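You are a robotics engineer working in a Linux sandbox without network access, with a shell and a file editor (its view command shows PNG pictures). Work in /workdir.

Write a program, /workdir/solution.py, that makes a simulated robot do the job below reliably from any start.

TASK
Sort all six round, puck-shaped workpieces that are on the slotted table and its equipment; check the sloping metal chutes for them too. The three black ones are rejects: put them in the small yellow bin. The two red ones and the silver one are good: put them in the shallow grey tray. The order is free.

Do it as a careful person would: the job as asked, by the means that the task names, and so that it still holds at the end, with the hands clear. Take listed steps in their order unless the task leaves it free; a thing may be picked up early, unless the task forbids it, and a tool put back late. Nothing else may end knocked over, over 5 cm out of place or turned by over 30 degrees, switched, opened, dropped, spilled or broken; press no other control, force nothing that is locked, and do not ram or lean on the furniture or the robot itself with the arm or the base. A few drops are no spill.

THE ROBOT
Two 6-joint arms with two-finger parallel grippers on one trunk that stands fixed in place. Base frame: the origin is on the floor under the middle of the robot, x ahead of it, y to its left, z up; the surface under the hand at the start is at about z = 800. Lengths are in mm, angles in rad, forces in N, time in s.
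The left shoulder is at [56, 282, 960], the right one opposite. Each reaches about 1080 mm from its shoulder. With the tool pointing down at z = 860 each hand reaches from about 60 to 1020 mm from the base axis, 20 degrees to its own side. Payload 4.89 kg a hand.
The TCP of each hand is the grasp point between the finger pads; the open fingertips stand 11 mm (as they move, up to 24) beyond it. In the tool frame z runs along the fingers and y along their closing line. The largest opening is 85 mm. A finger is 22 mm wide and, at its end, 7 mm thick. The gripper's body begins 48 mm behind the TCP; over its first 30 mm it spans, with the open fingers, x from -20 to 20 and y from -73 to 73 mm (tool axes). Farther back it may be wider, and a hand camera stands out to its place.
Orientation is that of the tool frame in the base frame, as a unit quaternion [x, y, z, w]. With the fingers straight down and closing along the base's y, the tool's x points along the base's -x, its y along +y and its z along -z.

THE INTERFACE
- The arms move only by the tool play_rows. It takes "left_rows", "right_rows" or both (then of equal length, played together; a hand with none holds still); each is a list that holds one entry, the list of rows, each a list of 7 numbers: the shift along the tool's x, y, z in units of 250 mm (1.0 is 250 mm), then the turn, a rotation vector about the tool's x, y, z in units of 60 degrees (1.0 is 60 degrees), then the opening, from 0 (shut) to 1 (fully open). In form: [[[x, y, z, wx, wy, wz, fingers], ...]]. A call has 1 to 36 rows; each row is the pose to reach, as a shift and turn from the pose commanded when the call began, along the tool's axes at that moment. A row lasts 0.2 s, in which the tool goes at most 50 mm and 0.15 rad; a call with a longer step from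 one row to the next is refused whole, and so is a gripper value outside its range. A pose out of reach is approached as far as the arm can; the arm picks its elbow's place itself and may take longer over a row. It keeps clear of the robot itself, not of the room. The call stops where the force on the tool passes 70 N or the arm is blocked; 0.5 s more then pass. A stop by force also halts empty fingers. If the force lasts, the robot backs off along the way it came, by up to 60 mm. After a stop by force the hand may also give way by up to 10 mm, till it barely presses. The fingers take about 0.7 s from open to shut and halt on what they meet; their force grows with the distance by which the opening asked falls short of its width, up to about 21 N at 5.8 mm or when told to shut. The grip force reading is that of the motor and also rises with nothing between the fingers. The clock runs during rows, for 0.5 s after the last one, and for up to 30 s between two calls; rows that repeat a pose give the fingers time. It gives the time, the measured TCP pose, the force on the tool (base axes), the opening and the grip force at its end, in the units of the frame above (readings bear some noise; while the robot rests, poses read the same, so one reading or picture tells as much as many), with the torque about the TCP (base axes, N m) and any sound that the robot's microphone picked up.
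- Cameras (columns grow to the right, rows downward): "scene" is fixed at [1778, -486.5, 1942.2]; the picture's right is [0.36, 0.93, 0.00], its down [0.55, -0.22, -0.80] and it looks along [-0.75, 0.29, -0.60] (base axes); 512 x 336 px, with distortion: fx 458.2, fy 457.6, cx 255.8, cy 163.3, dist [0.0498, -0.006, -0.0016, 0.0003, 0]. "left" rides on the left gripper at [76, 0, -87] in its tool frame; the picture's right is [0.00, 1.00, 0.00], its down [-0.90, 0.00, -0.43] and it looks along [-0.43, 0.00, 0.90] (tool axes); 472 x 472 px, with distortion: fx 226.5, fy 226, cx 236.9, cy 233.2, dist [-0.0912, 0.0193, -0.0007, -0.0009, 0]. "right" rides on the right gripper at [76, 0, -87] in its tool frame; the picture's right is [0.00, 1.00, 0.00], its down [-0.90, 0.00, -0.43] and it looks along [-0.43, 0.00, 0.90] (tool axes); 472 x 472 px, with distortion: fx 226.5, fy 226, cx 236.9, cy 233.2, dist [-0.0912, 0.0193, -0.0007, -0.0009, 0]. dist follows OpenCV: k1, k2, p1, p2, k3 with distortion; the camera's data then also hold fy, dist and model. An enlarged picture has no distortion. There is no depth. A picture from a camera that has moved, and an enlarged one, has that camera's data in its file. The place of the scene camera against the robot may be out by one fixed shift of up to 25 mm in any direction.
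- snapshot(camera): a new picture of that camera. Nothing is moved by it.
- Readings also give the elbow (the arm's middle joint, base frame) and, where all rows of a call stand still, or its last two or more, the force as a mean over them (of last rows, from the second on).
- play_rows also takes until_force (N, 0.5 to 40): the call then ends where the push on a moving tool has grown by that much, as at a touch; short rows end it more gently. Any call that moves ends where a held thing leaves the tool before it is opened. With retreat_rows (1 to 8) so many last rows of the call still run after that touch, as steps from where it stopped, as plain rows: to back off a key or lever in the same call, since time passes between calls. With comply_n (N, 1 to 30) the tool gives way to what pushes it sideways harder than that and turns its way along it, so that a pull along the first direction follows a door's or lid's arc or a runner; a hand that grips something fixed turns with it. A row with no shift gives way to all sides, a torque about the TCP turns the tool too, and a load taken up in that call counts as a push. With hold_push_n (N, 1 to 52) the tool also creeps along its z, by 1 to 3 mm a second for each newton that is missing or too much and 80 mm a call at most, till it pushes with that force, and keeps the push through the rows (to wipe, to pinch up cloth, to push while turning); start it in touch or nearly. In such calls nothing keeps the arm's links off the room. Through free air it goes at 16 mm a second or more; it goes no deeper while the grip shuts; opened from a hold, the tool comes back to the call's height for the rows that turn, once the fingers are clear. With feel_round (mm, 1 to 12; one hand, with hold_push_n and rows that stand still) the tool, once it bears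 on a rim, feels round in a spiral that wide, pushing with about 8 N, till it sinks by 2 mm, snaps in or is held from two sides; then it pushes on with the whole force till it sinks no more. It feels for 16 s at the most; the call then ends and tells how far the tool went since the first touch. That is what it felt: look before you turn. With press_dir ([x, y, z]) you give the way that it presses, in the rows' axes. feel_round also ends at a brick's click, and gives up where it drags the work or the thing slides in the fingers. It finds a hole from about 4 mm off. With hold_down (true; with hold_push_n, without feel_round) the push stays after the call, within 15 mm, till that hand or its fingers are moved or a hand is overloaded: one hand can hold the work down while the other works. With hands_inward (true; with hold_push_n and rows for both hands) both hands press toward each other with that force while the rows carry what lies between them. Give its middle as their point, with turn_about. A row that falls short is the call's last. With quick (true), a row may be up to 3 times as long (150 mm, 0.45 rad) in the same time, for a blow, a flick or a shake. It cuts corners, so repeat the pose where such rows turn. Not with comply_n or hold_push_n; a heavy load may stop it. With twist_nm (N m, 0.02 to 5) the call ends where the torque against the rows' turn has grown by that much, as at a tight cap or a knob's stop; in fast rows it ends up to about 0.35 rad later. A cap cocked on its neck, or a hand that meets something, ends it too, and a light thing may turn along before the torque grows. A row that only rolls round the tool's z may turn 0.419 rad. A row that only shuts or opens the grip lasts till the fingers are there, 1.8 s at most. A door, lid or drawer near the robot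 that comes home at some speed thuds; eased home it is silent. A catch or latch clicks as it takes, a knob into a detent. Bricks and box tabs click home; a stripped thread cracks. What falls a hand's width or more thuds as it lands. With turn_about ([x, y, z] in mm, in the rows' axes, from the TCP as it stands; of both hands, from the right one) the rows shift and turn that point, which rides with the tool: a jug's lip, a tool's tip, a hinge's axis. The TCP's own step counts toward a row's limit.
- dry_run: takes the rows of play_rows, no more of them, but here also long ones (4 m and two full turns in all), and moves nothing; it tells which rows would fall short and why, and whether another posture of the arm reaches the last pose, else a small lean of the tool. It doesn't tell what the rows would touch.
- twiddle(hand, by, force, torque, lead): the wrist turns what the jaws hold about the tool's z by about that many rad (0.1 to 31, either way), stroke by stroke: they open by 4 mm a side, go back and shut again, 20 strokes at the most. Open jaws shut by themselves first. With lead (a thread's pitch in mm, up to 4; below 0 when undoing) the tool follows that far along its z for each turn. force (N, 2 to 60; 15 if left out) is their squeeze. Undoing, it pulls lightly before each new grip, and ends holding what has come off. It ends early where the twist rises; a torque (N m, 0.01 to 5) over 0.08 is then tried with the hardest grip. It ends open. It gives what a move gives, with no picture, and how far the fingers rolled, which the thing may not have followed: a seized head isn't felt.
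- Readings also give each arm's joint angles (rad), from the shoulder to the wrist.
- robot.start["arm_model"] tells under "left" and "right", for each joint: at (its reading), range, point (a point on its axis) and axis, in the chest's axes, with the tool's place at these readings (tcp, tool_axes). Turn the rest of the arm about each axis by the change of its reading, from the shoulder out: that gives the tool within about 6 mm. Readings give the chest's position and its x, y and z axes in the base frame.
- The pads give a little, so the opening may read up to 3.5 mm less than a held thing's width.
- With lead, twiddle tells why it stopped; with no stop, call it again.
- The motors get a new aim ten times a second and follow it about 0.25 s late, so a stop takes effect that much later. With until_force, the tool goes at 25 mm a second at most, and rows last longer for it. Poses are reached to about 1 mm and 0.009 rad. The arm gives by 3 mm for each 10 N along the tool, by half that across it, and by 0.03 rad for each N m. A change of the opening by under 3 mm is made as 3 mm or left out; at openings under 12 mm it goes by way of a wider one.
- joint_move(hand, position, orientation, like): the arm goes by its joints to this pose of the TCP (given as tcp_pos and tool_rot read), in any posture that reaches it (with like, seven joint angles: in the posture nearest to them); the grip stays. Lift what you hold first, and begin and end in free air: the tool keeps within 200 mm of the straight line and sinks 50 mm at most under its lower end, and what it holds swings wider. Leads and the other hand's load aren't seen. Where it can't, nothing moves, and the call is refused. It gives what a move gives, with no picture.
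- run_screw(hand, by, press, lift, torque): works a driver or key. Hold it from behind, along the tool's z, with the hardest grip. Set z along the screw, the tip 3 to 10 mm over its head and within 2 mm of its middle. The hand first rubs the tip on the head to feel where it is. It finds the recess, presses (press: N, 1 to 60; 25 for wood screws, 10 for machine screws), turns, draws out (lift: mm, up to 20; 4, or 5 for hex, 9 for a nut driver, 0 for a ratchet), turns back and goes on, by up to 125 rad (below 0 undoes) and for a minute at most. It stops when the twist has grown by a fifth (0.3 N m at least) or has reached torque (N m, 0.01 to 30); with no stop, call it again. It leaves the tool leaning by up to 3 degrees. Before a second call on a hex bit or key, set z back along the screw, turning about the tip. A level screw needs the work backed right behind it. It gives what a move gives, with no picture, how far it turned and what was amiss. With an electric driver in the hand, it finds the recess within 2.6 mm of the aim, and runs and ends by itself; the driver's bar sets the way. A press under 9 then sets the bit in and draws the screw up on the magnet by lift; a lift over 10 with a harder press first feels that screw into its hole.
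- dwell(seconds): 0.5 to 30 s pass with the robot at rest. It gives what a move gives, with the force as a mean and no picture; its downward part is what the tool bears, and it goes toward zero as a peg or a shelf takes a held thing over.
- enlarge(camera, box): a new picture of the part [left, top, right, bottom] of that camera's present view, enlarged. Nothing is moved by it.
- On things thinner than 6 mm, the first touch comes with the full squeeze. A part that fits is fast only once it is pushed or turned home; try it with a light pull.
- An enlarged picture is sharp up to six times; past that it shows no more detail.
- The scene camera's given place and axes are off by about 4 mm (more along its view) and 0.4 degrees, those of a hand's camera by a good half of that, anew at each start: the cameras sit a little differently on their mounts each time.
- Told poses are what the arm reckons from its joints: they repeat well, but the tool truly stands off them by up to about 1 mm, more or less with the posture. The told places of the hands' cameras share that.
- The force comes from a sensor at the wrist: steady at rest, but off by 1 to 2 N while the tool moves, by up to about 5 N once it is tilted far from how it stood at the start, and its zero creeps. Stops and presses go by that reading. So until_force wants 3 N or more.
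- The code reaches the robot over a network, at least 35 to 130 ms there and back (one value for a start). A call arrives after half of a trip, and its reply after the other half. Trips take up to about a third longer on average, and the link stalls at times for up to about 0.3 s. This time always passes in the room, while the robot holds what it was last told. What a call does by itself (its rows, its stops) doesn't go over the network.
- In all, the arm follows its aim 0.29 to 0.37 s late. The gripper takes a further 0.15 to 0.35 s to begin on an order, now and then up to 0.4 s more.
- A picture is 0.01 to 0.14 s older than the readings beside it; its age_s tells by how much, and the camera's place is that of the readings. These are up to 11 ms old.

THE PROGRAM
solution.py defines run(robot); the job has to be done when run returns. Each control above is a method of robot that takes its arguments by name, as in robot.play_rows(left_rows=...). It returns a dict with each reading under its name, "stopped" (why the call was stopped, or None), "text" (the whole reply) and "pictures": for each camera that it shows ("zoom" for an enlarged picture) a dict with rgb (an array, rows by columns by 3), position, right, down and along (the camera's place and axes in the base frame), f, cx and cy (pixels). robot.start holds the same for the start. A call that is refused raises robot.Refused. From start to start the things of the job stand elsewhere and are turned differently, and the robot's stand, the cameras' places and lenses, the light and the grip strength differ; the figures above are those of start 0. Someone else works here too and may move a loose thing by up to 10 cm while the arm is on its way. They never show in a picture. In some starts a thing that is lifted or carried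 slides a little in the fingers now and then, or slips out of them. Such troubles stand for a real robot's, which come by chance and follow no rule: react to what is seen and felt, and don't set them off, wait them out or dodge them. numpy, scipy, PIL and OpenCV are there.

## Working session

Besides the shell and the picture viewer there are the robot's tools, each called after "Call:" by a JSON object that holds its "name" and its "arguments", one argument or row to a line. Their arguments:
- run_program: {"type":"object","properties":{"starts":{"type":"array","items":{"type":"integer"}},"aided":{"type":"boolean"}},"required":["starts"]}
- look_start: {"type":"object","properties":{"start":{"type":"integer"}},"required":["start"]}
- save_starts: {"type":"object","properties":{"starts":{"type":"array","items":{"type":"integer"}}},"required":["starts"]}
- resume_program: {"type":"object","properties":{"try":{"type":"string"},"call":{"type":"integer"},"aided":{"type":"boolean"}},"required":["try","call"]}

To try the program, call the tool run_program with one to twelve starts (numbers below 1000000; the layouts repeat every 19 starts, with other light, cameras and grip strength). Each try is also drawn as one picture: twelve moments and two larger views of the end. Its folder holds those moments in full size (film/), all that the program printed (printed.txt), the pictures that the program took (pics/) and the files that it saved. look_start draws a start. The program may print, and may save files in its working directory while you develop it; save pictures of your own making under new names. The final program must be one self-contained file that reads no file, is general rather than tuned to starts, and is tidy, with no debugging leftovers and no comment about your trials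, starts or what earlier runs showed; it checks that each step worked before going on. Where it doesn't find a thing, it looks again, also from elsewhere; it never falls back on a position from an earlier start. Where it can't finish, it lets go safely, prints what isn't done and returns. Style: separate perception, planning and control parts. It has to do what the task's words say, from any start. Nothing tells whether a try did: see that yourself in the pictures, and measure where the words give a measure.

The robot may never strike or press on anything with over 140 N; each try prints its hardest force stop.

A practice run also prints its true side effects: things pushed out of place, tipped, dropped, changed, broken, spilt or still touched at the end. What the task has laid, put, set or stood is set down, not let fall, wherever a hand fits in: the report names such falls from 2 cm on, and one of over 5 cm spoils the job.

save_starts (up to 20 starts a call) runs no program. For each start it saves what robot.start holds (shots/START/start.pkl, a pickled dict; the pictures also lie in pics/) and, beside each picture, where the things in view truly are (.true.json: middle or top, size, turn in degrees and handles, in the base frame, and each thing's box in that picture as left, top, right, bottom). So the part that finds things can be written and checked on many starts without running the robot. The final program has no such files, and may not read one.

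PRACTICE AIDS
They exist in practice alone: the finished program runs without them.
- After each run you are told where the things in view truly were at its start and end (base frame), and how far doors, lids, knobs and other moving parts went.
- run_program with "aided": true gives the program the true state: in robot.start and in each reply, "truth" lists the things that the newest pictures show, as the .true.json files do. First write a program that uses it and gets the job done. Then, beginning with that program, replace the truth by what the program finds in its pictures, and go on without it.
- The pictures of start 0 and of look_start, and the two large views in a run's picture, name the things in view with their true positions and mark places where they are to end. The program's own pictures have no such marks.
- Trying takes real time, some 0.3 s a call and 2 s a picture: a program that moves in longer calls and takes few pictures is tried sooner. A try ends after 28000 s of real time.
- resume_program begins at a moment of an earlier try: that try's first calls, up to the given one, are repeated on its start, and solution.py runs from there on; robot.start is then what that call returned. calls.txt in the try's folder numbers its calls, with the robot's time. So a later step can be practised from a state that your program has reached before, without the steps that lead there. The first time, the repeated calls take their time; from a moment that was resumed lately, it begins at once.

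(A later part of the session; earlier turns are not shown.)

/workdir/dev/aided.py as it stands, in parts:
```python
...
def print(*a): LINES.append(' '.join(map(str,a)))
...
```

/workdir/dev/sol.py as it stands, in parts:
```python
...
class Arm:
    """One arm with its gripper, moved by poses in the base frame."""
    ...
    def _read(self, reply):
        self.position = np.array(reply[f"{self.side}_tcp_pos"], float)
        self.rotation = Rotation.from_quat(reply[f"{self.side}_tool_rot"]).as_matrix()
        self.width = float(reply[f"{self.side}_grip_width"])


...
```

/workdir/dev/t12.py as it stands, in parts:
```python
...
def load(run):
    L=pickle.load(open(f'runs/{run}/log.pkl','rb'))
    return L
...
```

Call:
{"name": "run_program", "arguments": {
  "starts": [24,13,37,6],
  "aided": true
}}

```text
start 24: the program ran to its end; ended at 315 s after 147 calls; force stops 0; side effects: none; picture: runs/011_start24/film.png
truly, at the start (base frame, mm): black workpiece middle [469.0, 49.0, 811.0], turned 152.0 degrees; yellow reject tray middle [282.0, 29.0, 820.0], turned -102.0 degrees; black workpiece middle [822.0, -181.0, 843.0], turned -90.0 degrees; black workpiece middle [822.0, -223.0, 852.0], turned -90.0 degrees; red workpiece middle [449.0, 247.0, 812.0], turned -148.0 degrees; grey stock tray top [340.0, 432.0, 803.0], turned -90.0 degrees; red workpiece middle [327.0, 250.0, 812.0], turned 138.0 degrees; silver workpiece middle [226.0, 230.0, 812.0], turned 102.0 degrees; near arm forearm middle [558.0, -337.0, 950.0], turned to 48.0 degrees (shut -30.0, open 60.0); near arm upper link middle [615.0, -347.0, 957.0], turned to 0.0 degrees (shut -12.0, open 40.0); steel pallet two middle [550.0, 408.0, 810.0], turned -90.0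 degrees; near arm turret middle [626.0, -334.0, 871.0], turned to 0.0 degrees (shut -110.0, open 12.0); near arm wrist middle [488.0, -337.0, 866.0], turned to 2.0 degrees (shut -60.0, open 70.0); steel pallet three middle [550.0, 160.0, 810.0], turned -90.0 degrees; near arm right jaw middle [450.0, -319.0, 818.0], slid to -0.0 (shut -4.0, open 17.0); grey stock tray middle [340.0, 432.0, 811.0], turned -90.0 degrees
truly, at the end (base frame, mm): black workpiece middle [256.0, 21.0, 815.0], turned 141.0 degrees; yellow reject tray middle [282.0, 29.0, 820.0], turned -102.0 degrees; black workpiece middle [304.0, 13.0, 815.0], turned -15.0 degrees; black workpiece middle [286.0, 56.0, 815.0], turned -17.0 degrees; red workpiece middle [341.0, 365.0, 816.0], turned -148.0 degrees; grey stock tray top [340.0, 432.0, 803.0], turned -90.0 degrees; red workpiece middle [341.0, 429.0, 816.0], turned 138.0 degrees; silver workpiece middle [338.0, 493.0, 816.0], turned 102.0 degrees; grey stock tray middle [340.0, 432.0, 811.0], turned -90.0 degrees; near arm forearm middle [558.0, -337.0, 950.0], turned to 48.0 degrees (shut -30.0, open 60.0); near arm wrist middle [488.0, -337.0, 866.0], turned to 2.0 degrees (shut -60.0, open 70.0); near arm left jaw middle [450.0, -355.0, 818.0], slid to -0.0 (shut -4.0, open 17.0); near arm right jaw middle [450.0, -319.0, 818.0], slid to -0.0 (shut -4.0, open 17.0); near arm upper link middle [615.0, -347.0, 957.0], turned to 0.0 degrees (shut -12.0, open 40.0); red air valve middle [415.0, -369.0, 751.0], turned to 0.0 degrees (shut 0.0, open 90.0); steel pallet two middle [550.0, 408.0, 810.0], turned -90.0 degrees
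truly, parts that move: near arm forearm turns from -30 (shut) to 60 (open) degrees: 48 at the start, 48 to 48 on the way, 48 at the end; near arm upper link turns from -12 (shut) to 40 (open) degrees: 0 at the start, 0 to 0 on the way, 0 at the end; near arm turret turns from -110 (shut) to 12 (open) degrees: 0 at the start, 0 to 0 on the way, 0 at the end; near arm wrist turns from -60 (shut) to 70 (open) degrees: 2 at the start, 2 to 2 on the way, 2 at the end; near arm right jaw slides from -4 (shut) to 17 (open) mm: -0 at the start, -0 to -0 on the way, -0 at the end; near arm left jaw slides from -4 (shut) to 17 (open) mm: -0 at the start, -0 to -0 on the way, -0 at the end; red air valve turns from 0 (shut) to 90 (open) degrees: 0 at the start, 0 to 0 on the way, 0 at the end; far arm upper link turns from -12 (shut) to 40 (open) degrees: 0 at the start, 0 to 0 on the way, 0 at the end
All six workpieces are sorted.
calls 147 pics 43 cpu 49 surveys 3 inspects 6 picks 6 lost 0 aside 0 short 0 slips 0

start 13: the program ran to its end; ended at 312 s after 144 calls; force stops 0; side effects: none; picture: runs/011_start13/film.png
truly, at the start (base frame, mm): black workpiece middle [436.0, 247.0, 811.0], turned 96.0 degrees; yellow reject tray middle [439.0, -49.0, 821.0], turned 60.0 degrees; black workpiece middle [822.0, -130.0, 843.0], turned -90.0 degrees; black workpiece middle [822.0, -173.0, 852.0], turned -90.0 degrees; red workpiece middle [317.0, 18.0, 812.0], turned -111.0 degrees; grey stock tray top [340.0, 416.0, 803.0], turned -90.0 degrees; red workpiece middle [387.0, 108.0, 812.0], turned 118.0 degrees; silver workpiece middle [275.0, 115.0, 812.0], turned -168.0 degrees; near arm forearm middle [558.0, -287.0, 950.0], turned to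 48.0 degrees (shut -30.0, open 60.0); near arm upper link middle [615.0, -297.0, 957.0], turned to 0.0 degrees (shut -12.0, open 40.0); near arm wrist middle [488.0, -287.0, 866.0], turned to 2.0 degrees (shut -60.0, open 70.0); near arm turret middle [626.0, -283.0, 871.0], turned to 0.0 degrees (shut -110.0, open 12.0); near arm right jaw middle [450.0, -269.0, 818.0], slid to -0.0 (shut -4.0, open 17.0); steel pallet three middle [550.0, 210.0, 810.0], turned -90.0 degrees; near arm left jaw middle [450.0, -305.0, 818.0], slid to -0.0 (shut -4.0, open 17.0); steel pallet two middle [550.0, 458.0, 810.0], turned -90.0 degrees
truly, at the end (base frame, mm): black workpiece middle [466.0, -47.0, 817.0], turned 98.0 degrees; yellow reject tray middle [439.0, -49.0, 821.0], turned 60.0 degrees; black workpiece middle [427.0, -22.0, 816.0], turned -33.0 degrees; black workpiece middle [424.0, -73.0, 817.0], turned -35.0 degrees; red workpiece middle [342.0, 416.0, 816.0], turned -112.0 degrees; grey stock tray top [340.0, 416.0, 803.0], turned -90.0 degrees; red workpiece middle [340.0, 352.0, 816.0], turned 118.0 degrees; silver workpiece middle [342.0, 480.0, 816.0], turned -168.0 degrees; grey stock tray middle [340.0, 416.0, 811.0], turned -90.0 degrees; near arm forearm middle [558.0, -287.0, 950.0], turned to 48.0 degrees (shut -30.0, open 60.0); near arm wrist middle [488.0, -287.0, 866.0], turned to 2.0 degrees (shut -60.0, open 70.0); near arm left jaw middle [450.0, -305.0, 818.0], slid to -0.0 (shut -4.0, open 17.0); near arm right jaw middle [450.0, -269.0, 818.0], slid to -0.0 (shut -4.0, open 17.0); near arm upper link middle [615.0, -297.0, 957.0], turned to 0.0 degrees (shut -12.0, open 40.0); red air valve middle [415.0, -318.0, 751.0], turned to 0.0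 degrees (shut 0.0, open 90.0); steel pallet two middle [550.0, 458.0, 810.0], turned -90.0 degrees
truly, parts that move: near arm forearm turns from -30 (shut) to 60 (open) degrees: 48 at the start, 48 to 48 on the way, 48 at the end; near arm upper link turns from -12 (shut) to 40 (open) degrees: 0 at the start, 0 to 0 on the way, 0 at the end; near arm wrist turns from -60 (shut) to 70 (open) degrees: 2 at the start, 2 to 2 on the way, 2 at the end; near arm turret turns from -110 (shut) to 12 (open) degrees: 0 at the start, 0 to 0 on the way, 0 at the end; near arm right jaw slides from -4 (shut) to 17 (open) mm: -0 at the start, -0 to -0 on the way, -0 at the end; near arm left jaw slides from -4 (shut) to 17 (open) mm: -0 at the start, -0 to -0 on the way, -0 at the end; red air valve turns from 0 (shut) to 90 (open) degrees: 0 at the start, 0 to 0 on the way, 0 at the end; far arm turret turns from -40 (shut) to 110 (open) degrees: -0 at the start, -0 to -0 on the way, -0 at the end
All six workpieces are sorted.
calls 144 pics 43 cpu 54 surveys 3 inspects 6 picks 6 lost 0 aside 0 short 0 slips 0

start 37: the program ran to its end; ended at 516 s after 238 calls; force stops 0; side effects: none; picture: runs/011_start37/film.png
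truly, at the start (base frame, mm): black workpiece middle [414.0, 43.0, 811.0], turned -71.0 degrees; yellow reject tray middle [364.0, -60.0, 820.0], turned 5.0 degrees; black workpiece middle [822.0, -231.0, 843.0], turned -90.0 degrees; black workpiece middle [822.0, -273.0, 852.0], turned -90.0 degrees; red workpiece middle [241.0, 116.0, 812.0], turned 103.0 degrees; grey stock tray top [340.0, 322.0, 803.0], turned -90.0 degrees; red workpiece middle [242.0, -102.0, 812.0], turned 0.0 degrees; silver workpiece middle [351.0, 62.0, 812.0], turned -166.0 degrees; near arm forearm middle [558.0, -387.0, 950.0], turned to 48.0 degrees (shut -30.0, open 60.0); near arm upper link middle [615.0, -397.0, 957.0], turned to 0.0 degrees (shut -12.0, open 40.0); steel pallet three middle [550.0, 110.0, 810.0], turned -90.0 degrees; near arm wrist middle [488.0, -387.0, 866.0], turned to 2.0 degrees (shut -60.0, open 70.0); steel pallet two middle [550.0, 358.0, 810.0], turned -90.0 degrees; near arm turret middle [626.0, -384.0, 871.0], turned to 0.0 degrees (shut -110.0, open 12.0); near arm right jaw middle [450.0, -369.0, 818.0], slid to -0.0 (shut -4.0, open 17.0); near arm left jaw middle [450.0, -405.0, 818.0], slid to -0.0 (shut -4.0, open 17.0)
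truly, at the end (base frame, mm): black workpiece middle [375.0, -35.0, 815.0], turned -96.0 degrees; yellow reject tray middle [364.0, -60.0, 820.0], turned 5.0 degrees; black workpiece middle [379.0, -87.0, 815.0], turned -87.0 degrees; black workpiece middle [335.0, -62.0, 815.0], turned -85.0 degrees; red workpiece middle [339.0, 385.0, 816.0], turned 101.0 degrees; grey stock tray top [340.0, 322.0, 803.0], turned -90.0 degrees; red workpiece middle [340.0, 322.0, 816.0], turned -7.0 degrees; silver workpiece middle [341.0, 257.0, 816.0], turned -115.0 degrees; near arm forearm middle [558.0, -387.0, 950.0], turned to 48.0 degrees (shut -30.0, open 60.0); near arm wrist middle [488.0, -387.0, 866.0], turned to 2.0 degrees (shut -60.0, open 70.0); near arm left jaw middle [450.0, -405.0, 818.0], slid to -0.0 (shut -4.0, open 17.0); near arm right jaw middle [450.0, -369.0, 818.0], slid to -0.0 (shut -4.0, open 17.0); near arm upper link middle [615.0, -397.0, 957.0], turned to 0.0 degrees (shut -12.0, open 40.0); red air valve middle [415.0, -419.0, 751.0], turned to 0.0 degrees (shut 0.0, open 90.0); grey stock tray middle [340.0, 322.0, 811.0], turned -90.0 degrees; near arm turret middle [626.0, -384.0, 871.0], turned to 0.0 degrees (shut -110.0, open 12.0)
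truly, parts that move: near arm forearm turns from -30 (shut) to 60 (open) degrees: 48 at the start, 48 to 48 on the way, 48 at the end; near arm upper link turns from -12 (shut) to 40 (open) degrees: 0 at the start, 0 to 0 on the way, 0 at the end; near arm wrist turns from -60 (shut) to 70 (open) degrees: 2 at the start, 2 to 2 on the way, 2 at the end; near arm turret turns from -110 (shut) to 12 (open) degrees: 0 at the start, 0 to 0 on the way, 0 at the end; near arm right jaw slides from -4 (shut) to 17 (open) mm: -0 at the start, -0 to -0 on the way, -0 at the end; near arm left jaw slides from -4 (shut) to 17 (open) mm: -0 at the start, -0 to -0 on the way, -0 at the end; red air valve turns from 0 (shut) to 90 (open) degrees: 0 at the start, 0 to 0 on the way, 0 at the end; far arm upper link turns from -12 (shut) to 40 (open) degrees: 0 at the start, 0 to 0 on the way, 0 at the end
All six workpieces are sorted.
calls 238 pics 74 cpu 109 surveys 18 inspects 9 picks 9 lost 7 aside 1 short 31 slips 0

start 6: the program ran to its end; ended at 365 s after 168 calls; force stops 0; side effects: none; picture: runs/011_start6/film.png
truly, at the start (base frame, mm): black workpiece middle [354.0, 136.0, 811.0], turned -145.0 degrees; yellow reject tray middle [403.0, -213.0, 820.0], turned -27.0 degrees; black workpiece middle [822.0, -230.0, 843.0], turned -90.0 degrees; black workpiece middle [822.0, -273.0, 852.0], turned -90.0 degrees; red workpiece middle [229.0, 60.0, 812.0], turned -124.0 degrees; grey stock tray top [340.0, 336.0, 803.0], turned -90.0 degrees; red workpiece middle [255.0, -5.0, 812.0], turned 8.0 degrees; silver workpiece middle [261.0, -96.0, 812.0], turned -128.0 degrees; near arm upper link middle [615.0, -397.0, 957.0], turned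 to 0.0 degrees (shut -12.0, open 40.0); near arm forearm middle [558.0, -387.0, 950.0], turned to 48.0 degrees (shut -30.0, open 60.0); near arm turret middle [626.0, -383.0, 871.0], turned to 0.0 degrees (shut -110.0, open 12.0); steel pallet three middle [550.0, 110.0, 810.0], turned -90.0 degrees; near arm wrist middle [488.0, -387.0, 866.0], turned to 2.0 degrees (shut -60.0, open 70.0); steel pallet two middle [550.0, 358.0, 810.0], turned -90.0 degrees; near arm right jaw middle [450.0, -369.0, 818.0], slid to -0.0 (shut -4.0, open 17.0); near arm left jaw middle [450.0, -405.0, 818.0], slid to -0.0 (shut -4.0, open 17.0)
truly, at the end (base frame, mm): black workpiece middle [377.0, -226.0, 815.0], turned -82.0 degrees; yellow reject tray middle [403.0, -213.0, 820.0], turned -27.0 degrees; black workpiece middle [400.0, -182.0, 815.0], turned 61.0 degrees; black workpiece middle [427.0, -226.0, 815.0], turned -118.0 degrees; red workpiece middle [340.0, 399.0, 816.0], turned -92.0 degrees; grey stock tray top [340.0, 336.0, 803.0], turned -90.0 degrees; red workpiece middle [340.0, 335.0, 816.0], turned 7.0 degrees; silver workpiece middle [340.0, 272.0, 816.0], turned -129.0 degrees; near arm forearm middle [558.0, -387.0, 950.0], turned to 48.0 degrees (shut -30.0, open 60.0); near arm wrist middle [488.0, -387.0, 866.0], turned to 2.0 degrees (shut -60.0, open 70.0); near arm left jaw middle [450.0, -405.0, 818.0], slid to -0.0 (shut -4.0, open 17.0); near arm right jaw middle [450.0, -369.0, 818.0], slid to -0.0 (shut -4.0, open 17.0); near arm upper link middle [615.0, -397.0, 957.0], turned to 0.0 degrees (shut -12.0, open 40.0); grey stock tray middle [340.0, 336.0, 811.0], turned -90.0 degrees; red air valve middle [415.0, -418.0, 751.0], turned to 0.0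 degrees (shut 0.0, open 90.0); near arm turret middle [626.0, -383.0, 871.0], turned to 0.0 degrees (shut -110.0, open 12.0)
truly, parts that move: near arm upper link turns from -12 (shut) to 40 (open) degrees: 0 at the start, 0 to 0 on the way, 0 at the end; near arm forearm turns from -30 (shut) to 60 (open) degrees: 48 at the start, 48 to 48 on the way, 48 at the end; near arm turret turns from -110 (shut) to 12 (open) degrees: 0 at the start, 0 to 0 on the way, 0 at the end; near arm wrist turns from -60 (shut) to 70 (open) degrees: 2 at the start, 2 to 2 on the way, 2 at the end; near arm right jaw slides from -4 (shut) to 17 (open) mm: -0 at the start, -0 to -0 on the way, -0 at the end; near arm left jaw slides from -4 (shut) to 17 (open) mm: -0 at the start, -0 to -0 on the way, -0 at the end; red air valve turns from 0 (shut) to 90 (open) degrees: 0 at the start, 0 to 0 on the way, 0 at the end; far arm upper link turns from -12 (shut) to 40 (open) degrees: 0 at the start, 0 to 0 on the way, 0 at the end
All six workpieces are sorted.
calls 168 pics 51 cpu 56 surveys 4 inspects 8 picks 7 lost 1 aside 0 short 0 slips 0
```

```bash
cd /workdir; n=$(grep -n SHORT runs/011_start37/lines.txt | head -1 | cut -d: -f1); tail -n +$((n-14)) runs/011_start37/lines.txt | grep -v -E 'puck_leads|is_puck|TRUTH|find_cont|is_container' | cut -c1-150 | head -120; grep -n -B6 -A3 '>> lose' runs/011_start6/lines.txt | cut -c1-200
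```

```text
   plan_grasp  = <yaw 0>
>> pick  right <red [241.2, -103.0, 812.7] t0 s0.79> <yaw 0>
      #39 t83.6 r n10 [280.2, -104.0, 1099.4] w85.2 F[0.7, -0.8, -0.3] 
      #40 t85.6 r n6 [240.9, -103.3, 959.8] w54.4 F[0.6, -0.1, 0.3] 
      #41 t89.5 r n9 [241.2, -102.9, 879.8] w54.4 F[0.6, -0.2, 0.1] 
   sight_puck v20 <red [241.2, -103.0, 812.7] t0 s0.79> = [241.1, -102.1, 812.7]
      #43 t92.8 r n11 [240.9, -101.6, 829.6] w54.4 F[0.2, -0.5, -0.3] 
      #44 t94.1 r n1 [240.8, -101.6, 829.8] w40.0 F[0.1, -0.7, 0.4] 
      #45 t97.0 r n6 [240.3, -102.0, 880.7] w40.0 F[0.3, 0.1, -0.8] 
   pick  = True
   plan_berth  = [[339.1, 384.6], 0.00]
>> carry  right <red [241.1, -102.1, 812.7] t0 s0.79> <yaw 0> [339.1, 384.6] 0.00
      #46 t100.5 r n20 [310.8, 239.1, 880.5] w40.0 F[0.4, -0.8, -1.2] 
      SHORT of [339.1, 384.6, 881.2]
   carry  = False
>> put_aside  right <red [241.1, -102.1, 812.7] t0 s0.79> <yaw 0>
   plan_rest  = [310.0, 580.0]
>> carry  right <red [241.1, -102.1, 812.7] t0 s0.79> <yaw 0> [310.0, 580.0] 0.00
      #47 t104.5 r n25 [451.7, 402.9, 881.1] w40.0 F[0.6, -0.2, -1.1] 
      SHORT of [310.0, 580.0, 881.2]
   carry  = False
   plan_rest  = [390.0, 580.0]
>> carry  right <red [241.1, -102.1, 812.7] t0 s0.79> <yaw 0> [390.0, 580.0] 0.00
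      #48 t105.5 r n9 [449.9, 405.0, 881.0] w40.0 F[0.6, 0.1, -0.7] 
      SHORT of [390.0, 580.0, 881.2]
   carry  = False
   plan_rest  = [680.0, 310.0]
>> carry  right <red [241.1, -102.1, 812.7] t0 s0.79> <yaw 0> [680.0, 310.0] 0.00
      #49 t109.1 r n16 [647.7, 277.0, 881.3] w40.0 F[0.2, -0.2, -1.0] 
      SHORT of [680.0, 310.0, 881.2]
   carry  = False
      #50 t113.8 r n20 [647.5, 277.2, 829.4] w40.0 F[0.5, -0.2, 1.3] STOP stopped in row 20 (right hand): the force on the tool change
      #51 t115.2 r n1 [647.5, 277.2, 829.4] w54.4 F[0.3, -0.1, 0.7] 
      #52 t117.2 r n6 [647.5, 276.9, 879.2] w54.4 F[0.1, -0.2, -0.5] 
   put_aside  = False
>> lose  [<red [241.1, -102.1, 812.7] t0 s0.79>] [647.5, 276.9, 879.2]
>> survey [697.5, 276.9]
      #53 t118.8 r n25 [646.1, 275.1, 900.7] w85.2 F[0.7, -0.6, -0.1] 
      SHORT of [300.0, -450.0, 1100.0]
      #54 t121.3 l n13 [579.3, 354.9, 1100.2] w85.2 F[-0.5, 0.2, -0.3] 
      SHORT of [697.5, 276.9, 1100.0]
>> inspect  left [648.6, 275.8, 809.9]
      #58 t124.5 l n4 [579.2, 355.2, 1100.2] w85.2 F[-0.3, -0.1, -0.5] 
      SHORT of [638.6, 335.8, 1100.0]
      #60 t125.6 l n6 [579.2, 355.2, 1100.2] w85.2 F[-0.3, 0.0, -0.3] 
      SHORT of [638.6, 205.8, 1100.0]
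   identify_pucks [v24, v25] [648.6, 275.8, 809.9] = [<red [647.1, 277.1, 814.8] t0 s0.81>]
>> transfer  <red [240.2, 115.0, 812.5] t0 s0.74>
>> check  <grey tray [339.2, 320.6, -90.0]>
      #62 t129.0 l n7 [388.5, 320.6, 1099.5] w85.2 F[0.2, 0.2, -0.3] 
   check  = True
   plan_grasp  = <yaw 0>
>> pick  left <red [240.2, 115.0, 812.5] t0 s0.74> <yaw 0>
      #64 t131.7 l n8 [280.1, 114.8, 1100.4] w85.2 F[-0.4, 0.5, -0.3] 
      #65 t133.6 l n6 [240.2, 115.8, 959.1] w54.4 F[0.2, 0.1, -0.1] 
      #66 t137.6 l n8 [240.2, 114.9, 878.8] w54.4 F[-0.2, 0.4, -0.4] 
   sight_puck v27 <red [240.2, 115.0, 812.5] t0 s0.74> = [240.8, 116.0, 812.5]
      #68 t140.6 l n10 [241.0, 115.4, 829.6] w54.4 F[-0.2, 0.2, -0.1] 
      #69 t142.1 l n1 [241.0, 115.3, 829.7] w40.0 F[-0.1, 0.1, 0.5] 
      #70 t145.0 l n6 [240.8, 115.7, 881.3] w40.0 F[-0.1, 0.0, -1.1] 
   pick  = True
   plan_berth  = [[339.1, 384.4], 0.00]
>> carry  left <red [240.8, 116.0, 812.5] t0 s0.74> <yaw 0> [339.1, 384.4] 0.00
      #71 t148.6 l n13 [339.1, 384.5, 881.2] w40.0 F[-0.3, -0.1, -0.5] 
   carry  = True
   container_in_place v28 <grey tray [339.1, 320.4, -90.0]> = True
>> set_down  left <red [240.8, 116.0, 812.5] t0 s0.74> <yaw 0> 803.00
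      #73 t150.8 l n4 [339.3, 383.6, 847.6] w40.0 F[-0.4, 0.2, -0.3] 
      #74 t153.3 l n13 [339.4, 384.9, 833.7] w40.0 F[0.1, 0.2, 0.1] STOP stopped in row 9 (left hand): the force on the tool changed 
      #75 t154.8 l n1 [339.4, 384.9, 833.7] w47.6 F[0.1, 0.2, -0.3] 
      #76 t156.8 l n6 [339.2, 384.6, 880.9] w47.6 F[-0.2, 0.2, -0.9] 
   set_down  = True
>> check  <grey tray [339.1, 320.4, -90.0]> left
      #77 t159.3 l n9 [388.5, 319.8, 1099.9] w85.2 F[-0.8, 0.5, -0.5] 
   sight_puck v29 <red [339.1, 384.5, 815.5] t0 s0.74> = [338.2, 383.8, 815.5]
   check  = True
>> transfer  <silver [350.0, 61.2, 811.6] t0 s0.50>
   plan_grasp  = <yaw 0>
>> pick  left <silver [350.0, 61.2, 811.6] t0 s0.50> <yaw 0>
      #79 t162.1 l n8 [350.1, 61.7, 1099.6] w85.2 F[0.1, 0.7, -0.5] 
      #80 t163.9 l n6 [350.6, 61.6, 1054.6] w54.4 F[-0.3, 0.0, -0.3] 
      SHORT of [350.0, 61.2, 958.3]
   pick  = False
>> transfer  <black [413.3, 41.9, 810.6] t0 s0.76>
>> check  <yellow bin [361.0, -61.7, 3.9]>
      #81 t167.5 l n14 [299.4, 539.9, 1100.4] w85.2 F[-0.3, -0.3, -0.6] 
      #82 t168.4 r n16 [645.3, 274.1, 913.0] w85.2 F[0.1, -0.2, 0.1] 
      SHORT of [411.0, -61.7, 1100.0]
>> lose  [] [361.0, -61.7, 840.0]
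   check  = False
>> survey [411.0, -61.7]
      #84 t169.8 r n16 [644.4, 273.0, 922.6] w85.2 F[0.7, -0.6, -0.4] 
      SHORT of [411.0, -61.7, 1100.0]
>> survey [341.0, 28.3]
      #86 t172.5 r n24 [643.2, 271.3, 933.8] w85.2 F[0.3, 0.0, -0.2] 
      SHORT of [300.0, -450.0, 1100.0]
      #87 t175.7 l n14 [339.2, 46.7, 1099.3] w85.2 F[-0.1, 0.0, -0.4] 
      SHORT of [341.0, 28.3, 1100.0]
>> survey [471.0, -151.7]
      #89 t183.4 l n14 [300.6, 540.5, 1099.1] w85.2 F[-0.3, -0.2, -0.7] 
      #90 t184.4 r n16 [642.1, 270.1, 944.4] w85.2 F[0.2, -0.3, -0.9] 
      SHORT of [471.0, -151.7, 1100.0]
>> survey [400, -80]
      #92 t187.6 r n15 [641.2, 269.0, 955.8] w85.2 F[0.3, -0.1, 0.2] 
      SHORT of [400.0, -80.0, 1100.0]
>> survey [470, -190]
      #94 t190.7 r n17 [640.1, 267.6, 965.0] w85.2 F[0.6, -0.3, -0.3] 
      SHORT of [470.0, -190.0, 1100.0]
>> survey [340, 110]
      #96 t194.0 r n23 [638.3, 266.1, 975.3] w85.2 F[0.0, -0.6, -0.7] 
      SHORT of [300.0, -450.0, 1100.0]
      #97 t197.1 l n12 [339.3, 109.6, 1101.1] w85.2 F[-0.2, 0.3, -0.2] 
>> transfer  <black [413.3, 41.9, 810.6] t0 s0.76>
>> check  <yellow bin [361.0, -60.9, 5.4]>
      #99 t203.7 l n12 [300.0, 540.5, 1099.0] w85.2 F[-0.3, 0.4, 0.0] 
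      #100 t204.7 r n14 [637.1, 264.8, 985.1] w85.2 F[0.4, 0.1, 0.1] 
      SHORT of [411.0, -60.9, 1100.0]
>> lose  [] [361.0, -60.9, 840.0]
   check  = False
>> survey [411.0, -60.9]
259-      #131 t292.6 r n9 [300.0, -449.9, 1100.7] w85.0 F[1.1, -0.6, 0.1] 
260->> inspect  left [264.8, -85.3, 811.8]
261-      #132 t296.3 l n15 [280.3, -25.7, 1100.0] w85.0 F[-0.6, 0.1, 0.3] 
262-      #134 t298.2 l n5 [280.2, -155.1, 1099.7] w85.0 F[0.1, 0.0, 0.6] 
263-   puck_leads  = [<black [254.8, -44.5, 795.1] t0 s0.14>, <silver [305.5, -71.2, 875.3] t0 s0.14>, <silver [305.1, -133.4, 874.7] t0 s0.13>, <black [212.4, -67.1, 971.9] t0 s-0.02>]
264-   identify_pucks [v39, v40] [264.8, -85.3, 811.8] = []
265:>> lose  [<silver [264.8, -85.3, 811.8] t0 s0.52>] [264.8, -85.3, 811.8]
266->> survey [314.8, -85.3]
267-      #136 t303.4 l n18 [298.4, 540.5, 1101.2] w85.0 F[-0.2, -1.2, 0.2] 
268-      #137 t306.3 r n11 [314.7, -85.0, 1100.8] w85.0 F[1.1, -1.1, -0.5] 
```

```bash
cd /workdir; sed -n '44,56p' runs/011_start37/calls.txt | cut -c1-200; python3 - <<'E'
import pickle
d=pickle.load(open('shots/0/start.pkl','rb'))
for j in d['arm_model']['right']['joints'] if 'joints' in d['arm_model']['right'] else [d['arm_model']['right']]: print(j)
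E
cp solution.py /tmp/keep.py; cat dev/sol.py > solution.py; cat >> solution.py <<'E'

def run(robot):
    a=Arm.__new__(Arm); a.robot=robot; a.side='right'; a._read(robot.start); a.opening=a.width
    print(robot.start['text'][:900])
    for tgt in [(647,277,1000),(600,200,880),(700,200,880),(500,100,880),(400,-80,1100)]:
        d=(np.array(tgt)-a.position)@a.rotation
        rows=[[*(d*k/6/250),0,0,0,1] for k in range(1,7)]
        print(tgt,robot.dry_run(right_rows=[rows])['text'][:420])
E
```

```text
44 94.1 s play_rows
45 97.0 s play_rows
46 100.5 s play_rows
47 104.5 s play_rows
48 105.5 s play_rows
49 109.1 s play_rows
50 113.8 s play_rows
51 115.2 s play_rows
52 117.2 s play_rows
53 118.8 s play_rows
54 121.3 s play_rows
55 121.4 s snapshot
56 121.7 s enlarge
{'at': [0.22934, 0.06109, 0.0, 1.54287, 1.60343, 1.57045, 0.22969], 'range': [[-2.96706, 2.96706], [-1.65806, 1.95477], [0.0, 0.0], [0.03491, 2.86234], [-1.15192, 4.76475], [-2.96706, 2.96706], [-3.05433, 3.05433]], 'point': [[60.0, -420.0, 0.0], [28.6, -285.6, 0.0], [28.6, -285.6, 0.0], [83.7, -407.3, 424.2], [465.2, -318.3, 411.2], [436.3, -194.6, 411.2], [533.7, -171.8, 311.2]], 'axis': [[0.0, 0.0, 1.0], [-0.2272, 0.9738, 0.0], [0.0, 0.0, 0.0], [-0.2272, 0.9738, 0.0], [0.2272, -0.9738, 0.0], [-0.9738, -0.2272, 0.0005], [-0.0006, 0.0002, -1.0]], 'slides': [False, False, False, False, False, False, False], 'tcp': [533.6, -171.8, 169.1], 'tool_axes': [[-1.0, 0.0004, 0.0006], [0.0004, 1.0, 0.0002], [-0.0006, 0.0002, -1.0]]}
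```

Call:
{"name": "resume_program", "arguments": {
  "try": "runs/011_start37",
  "call": 52,
  "aided": true
}}

```text
start 37: the program ran to its end; ended at 118 s after 5 calls; force stops 0; side effects: none; picture: runs/012_start37/film.png
truly, at the start (base frame, mm): black workpiece middle [414.0, 43.0, 811.0], turned -71.0 degrees; yellow reject tray middle [364.0, -60.0, 820.0], turned 5.0 degrees; black workpiece middle [822.0, -231.0, 843.0], turned -90.0 degrees; black workpiece middle [822.0, -273.0, 852.0], turned -90.0 degrees; red workpiece middle [241.0, 116.0, 812.0], turned 103.0 degrees; grey stock tray top [340.0, 322.0, 803.0], turned -90.0 degrees; red workpiece middle [242.0, -102.0, 812.0], turned 0.0 degrees; silver workpiece middle [351.0, 62.0, 812.0], turned -166.0 degrees; near arm forearm middle [558.0, -387.0, 950.0], turned to 48.0 degrees (shut -30.0, open 60.0); near arm upper link middle [615.0, -397.0, 957.0], turned to 0.0 degrees (shut -12.0, open 40.0); steel pallet three middle [550.0, 110.0, 810.0], turned -90.0 degrees; near arm wrist middle [488.0, -387.0, 866.0], turned to 2.0 degrees (shut -60.0, open 70.0); steel pallet two middle [550.0, 358.0, 810.0], turned -90.0 degrees; near arm turret middle [626.0, -384.0, 871.0], turned to 0.0 degrees (shut -110.0, open 12.0); near arm right jaw middle [450.0, -369.0, 818.0], slid to -0.0 (shut -4.0, open 17.0); near arm left jaw middle [450.0, -405.0, 818.0], slid to -0.0 (shut -4.0, open 17.0)
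truly, at the end (base frame, mm): black workpiece middle [414.0, 43.0, 811.0], turned -71.0 degrees; yellow reject tray middle [364.0, -60.0, 820.0], turned 5.0 degrees; black workpiece middle [822.0, -231.0, 843.0], turned -90.0 degrees; black workpiece middle [822.0, -273.0, 852.0], turned -90.0 degrees; red workpiece middle [241.0, 116.0, 812.0], turned 103.0 degrees; grey stock tray top [340.0, 322.0, 803.0], turned -90.0 degrees; red workpiece middle [649.0, 277.0, 812.0], turned 0.0 degrees; silver workpiece middle [351.0, 62.0, 812.0], turned -166.0 degrees; steel pallet two middle [550.0, 358.0, 810.0], turned -90.0 degrees; steel pallet three middle [550.0, 110.0, 810.0], turned -90.0 degrees; grey stock tray middle [340.0, 322.0, 811.0], turned -90.0 degrees; perforated slide bar middle [901.0, 585.0, 773.0], slid to 0.0 (shut 0.0, open 50.0)
truly, parts that move: near arm forearm turns from -30 (shut) to 60 (open) degrees: 48 at the start, 48 to 48 on the way, 48 at the end; near arm upper link turns from -12 (shut) to 40 (open) degrees: 0 at the start, 0 to 0 on the way, 0 at the end; near arm wrist turns from -60 (shut) to 70 (open) degrees: 2 at the start, 2 to 2 on the way, 2 at the end; near arm turret turns from -110 (shut) to 12 (open) degrees: 0 at the start, 0 to 0 on the way, 0 at the end; near arm right jaw slides from -4 (shut) to 17 (open) mm: -0 at the start, -0 to -0 on the way, -0 at the end; near arm left jaw slides from -4 (shut) to 17 (open) mm: -0 at the start, -0 to -0 on the way, -0 at the end; red air valve turns from 0 (shut) to 90 (open) degrees: 0 at the start, 0 to 0 on the way, 0 at the end; far arm upper link turns from -12 (shut) to 40 (open) degrees: 0 at the start, 0 to 0 on the way, 0 at the end
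t: 117.2
left_tcp_pos: [300.3, 540.9, 1100.3]
left_tool_rot: [0.0, 1.0, 0.0, 0.0]
left_ft_force: [-0.2, -0.2, -0.2]
left_mean force: [-0.31, -0.23, -0.1]
left_wrist_torque: [0.05, -0.04, 0.02]
left_grip_width: 85.2
left_gripper_force: 0.0
left_joint angles: [-0.988, -0.648, 0.0, 2.108, 1.461, 1.571, -0.988]
left_elbow: [-75.0, 202.1, 1299.0]
right_tcp_pos: [647.5, 277.1, 879.0]
right_tool_rot: [0.001, 1.0, 0.002, 0.002]
right_ft_force: [0.1, -0.2, -0.5]
right_mean force: [0.08, -0.49, -0.21]
right_wrist_torque: [0.06, 0.02, -0.03]
right_grip_width: 54.4
right_gripper_force: 0.0
right_joint angles: [0.723, 1.339, 0.0, 0.07, 1.414, 1.571, 0.724]
right_elbow: [365.9, -140.9, 1058.0]
right joints allow a turn about the tool's z of: [2.269, -3.665]
chest position: [0.2, -0.1, 960.0]
chest axes: [[1.0, 0.0, 0.0], [0.0, 1.0, 0.0], [0.0, 0.0, 1.0]]
(647, 277, 1000) right hand would fall short: row 2, 3, 4, 5, 6 (row 2: joint 3 at its end (1 is at the shoulder); short by 21.0 mm and 0.0 rad; no clear posture reaches the last pose from here; it does with the tool turned by [0.524, 0.0, 0.0] rad about the base axes)
(600, 200, 880) every row is in reach
(700, 200, 880) every row is in reach
(500, 100, 880) every row is in reach
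(400, -80, 1100) every row is in reach
```

```bash
cd /workdir && sh dev/build.sh && cat dev/build.sh && cat dev/part4.py && wc -l dev/part*.py
```

```text
1148 dev/sol.py
#!/bin/sh
cd /workdir; cat dev/part[1-5].py > dev/sol.py
if [ "$1" = clean ]; then cp dev/sol.py solution.py; else cat dev/sol.py dev/tail.py > solution.py; fi
python3 -c "import ast;ast.parse(open('solution.py').read())"; wc -l dev/sol.py
# ======================================================================================
# Planning
# ======================================================================================

GRASP_OPENING = 54.0
RELEASE_OPENING = 47.0
MAX_YAW = np.radians(88)        # keeps the wrist from winding up
CARRY_Z = TABLE_Z + 52          # a carried puck's underside: clear of things, yet never high up
SAG = 27.0                      # room for a puck that slides down in the fingers
SHOULDERS = {"left": (56.0, 282.0), "right": (56.0, -282.0)}


def tool_rotation(yaw, axis=UP):
    """Fingers pointing down along an axis; at yaw 0 they close along the base's y."""
    hinge = np.cross(UP, axis)
    lean = Rotation.from_rotvec(unit(hinge) * np.arcsin(np.linalg.norm(hinge)))
    return (lean * Rotation.from_euler("z", yaw)).as_matrix() @ np.diag([-1.0, 1.0, -1.0])


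@dataclass
class Grasp:
    yaw: float
    axis: np.ndarray            # the way from which the hand comes
    stand_off: float            # from the puck's centre to the TCP
    hang: float                 # from the TCP to the held puck's underside

    @property
    def rotation(self):
        return tool_rotation(self.yaw, self.axis)

    def position(self, puck, above=0.0):
        return puck.centre + (self.stand_off + above) * self.axis


def plan_side(places, barred=()):
    """Which arm reaches some places best: not stretched out, nor near the other shoulder."""
    spans = {side: np.linalg.norm([np.subtract(place[:2], shoulder) for place in places], axis=1)
             for side, shoulder in SHOULDERS.items()}

    def cost(side):
        reach = spans[side].max()
        crowding = max(330 - spans["right" if side == "left" else "left"].min(), 0)
        return 0.1 * reach + max(reach - 800, 0) + crowding + 150 * barred.count(side)

    return min(SHOULDERS, key=cost)


def finger_points(centres, lines, opening):
    """Points round the two fingertips, seen from above, for fingers closing along given lines."""
    inner, outer = opening / 2, opening / 2 + FINGER_THICKNESS
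    local = lattice([-outer, -inner, inner, outer], np.array([-0.5, 0, 0.5]) * FINGER_WIDTH)
    along, across = local.reshape(-1, 2).T[..., None]
    lines = lines[..., None]
    return centres[..., None, :2] + along * heading(lines) + across * heading(lines + np.pi / 2)


def clearance(points, origin, pucks, containers):
    """How far points are from pucks and from walls, which they face from the side of origin."""
    gaps = [np.full(points.shape[:-1], 1e3)] + [puck.distance(points) for puck in pucks]
    for container in containers:
        inset = container.inset(points)
        gaps.append(inset - 3.0 if container.inset(origin) > 0 else -inset)
    return np.min(gaps, 0)


def plan_grasp(puck, others, containers, table):
    """The grasp that leaves the fingers most room. On a slope, rails flank the puck."""
    yaws = np.linspace(-MAX_YAW, MAX_YAW, 45)
    lines = yaws + np.pi / 2
    centre = puck.centre[:2]
    fingers = finger_points(centre, lines, GRASP_OPENING)
    gap = clearance(fingers, centre, others, containers).min(-1)
    room = np.min([table.room(centre + side * 45 * heading(lines)) for side in (1, -1)], 0)
    camera_room = table.room(centre - 76 * heading(yaws))
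    cost = (4 * np.maximum(3 - gap, 0) - np.minimum(gap, 25) - 0.3 * np.minimum(room, 0)
            - 0.02 * camera_room + 3 * np.abs(yaws))
    for barred in puck.barred_yaws:
        cost += 80 * ramp(np.abs(half_turn(yaws - barred)), 1.0, 0.0)
    off_slope = np.abs(half_turn(lines - np.arctan2(puck.axis[1], puck.axis[0])))
    tip = tip_length(2 * PUCK_RADIUS)
    if puck.tilt > LYING:
        cost += 400 * np.minimum(off_slope, np.pi / 2 - off_slope + 0.05)
        return Grasp(yaws[np.argmin(cost)], UP, tip - 8, tip - 8 + puck.centre[2] - puck.foot_z)
    if puck.tilt > SLOPING:
        cost += 50 * off_slope
    hang = tip + 8
    return Grasp(yaws[np.argmin(cost)], puck.axis, hang - puck.height / 2, hang)


def plan_berth(container, contents):
    """Where to set a puck down in a container, and at which yaw, clear of walls and pucks."""
    ticks = [np.arange(20 - half, half - 19, 2.0) for half in container.half_size]
    local = lattice(*ticks, np.radians(np.arange(0, 180, 15))).reshape(-1, 3)
    spots, lines = container.to_base(local[:, :2]), local[:, 2] + container.pose[2]
    fingers = finger_points(spots, lines, RELEASE_OPENING)
    gap = np.minimum(clearance(fingers, container.pose, contents, [container]).min(-1),
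                     clearance(spots, container.pose, contents, [container]) - PUCK_RADIUS)
    detour = np.min([np.linalg.norm(local[:, :2] - berth[:2], axis=1) + 10 * rank
                     + 40 * np.abs(half_turn(local[:, 2] - berth[2]))
                     for rank, berth in enumerate(container.berths)], 0)
    best = np.argmin(0.01 * detour - np.minimum(gap, 6.0))
    return spots[best], np.clip(half_turn(lines[best] - np.pi / 2), -MAX_YAW, MAX_YAW)


def plan_rest(near, pucks, containers, table):
    """The nearest spot of bare table for a puck, well away from containers that may have moved."""
    spots = table.points[::5, ::5, :2].reshape(-1, 2)
    room = np.min([table.room(spots)] + [puck.distance(spots) for puck in pucks]
                  + [-container.inset(spots) - 90 for container in containers], 0)
    return spots[np.argmin(np.linalg.norm(spots - near[:2], axis=1) - 30 * np.minimum(room, 55))]


def plan_route(start, goal, pucks, containers, table):
    """A way that keeps over bare table, where nothing is hit and a slipping puck lands well."""
    spots = table.points[::5, ::5, :2]
    room = np.min([table.room(spots)] + [puck.distance(spots) for puck in pucks]
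                  + [-box.inset(spots) for box in containers if box.inset(goal) < 0], 0)
    cost = 1 + 6 * ramp(room, 70, 0) ** 2 + 12 * ramp(room, 0, -30)
    for container in containers:
        if container.inset(goal) > 0:
            cost[container.inset(spots) > -10] = 1.0
    for shoulder in SHOULDERS.values():
        cost += 30 * ramp(np.linalg.norm(spots - shoulder, axis=-1), 250, 170)
    first, last = (np.unravel_index(np.argmin(np.linalg.norm(spots - end[:2], axis=-1)), cost.shape)
                   for end in (start, goal))
    came_from, queue = {}, [(0.0, first, first)]
    while last not in came_from:
        spent, cell, parent = heapq.heappop(queue)
        if cell in came_from:
            continue
        came_from[cell] = parent
        for row in range(max(cell[0] - 1, 0), min(cell[0] + 2, cost.shape[0])):
            for column in range(max(cell[1] - 1, 0), min(cell[1] + 2, cost.shape[1])):
                if (row, column) not in came_from:
                    step = cost[row, column] * ((row - cell[0]) ** 2 + (column - cell[1]) ** 2) ** 0.5
                    heapq.heappush(queue, (spent + step, (row, column), cell))
    cells = [last]
    while cells[-1] != first:
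        cells.append(came_from[cells[-1]])
    route = np.array([start[:2]] + [spots[cell] for cell in cells[-2:0:-1]] + [goal[:2]])
    route[1:-1] = ndimage.uniform_filter1d(route, 5, axis=0, mode="nearest")[1:-1]
    return route


def plan_heights(route, containers):
    """How high a carried puck's underside is along a route: higher where it crosses a rim."""
    raises = [(box.rim_z + SAG - CARRY_Z) * ramp(box.inset(route), -110, -60) for box in containers]
    return CARRY_Z + np.max(raises + [np.zeros(len(route))], 0)


  306 dev/part1.py
  190 dev/part2.py
  103 dev/part3.py
  150 dev/part4.py
  399 dev/part5.py
 1148 total
```

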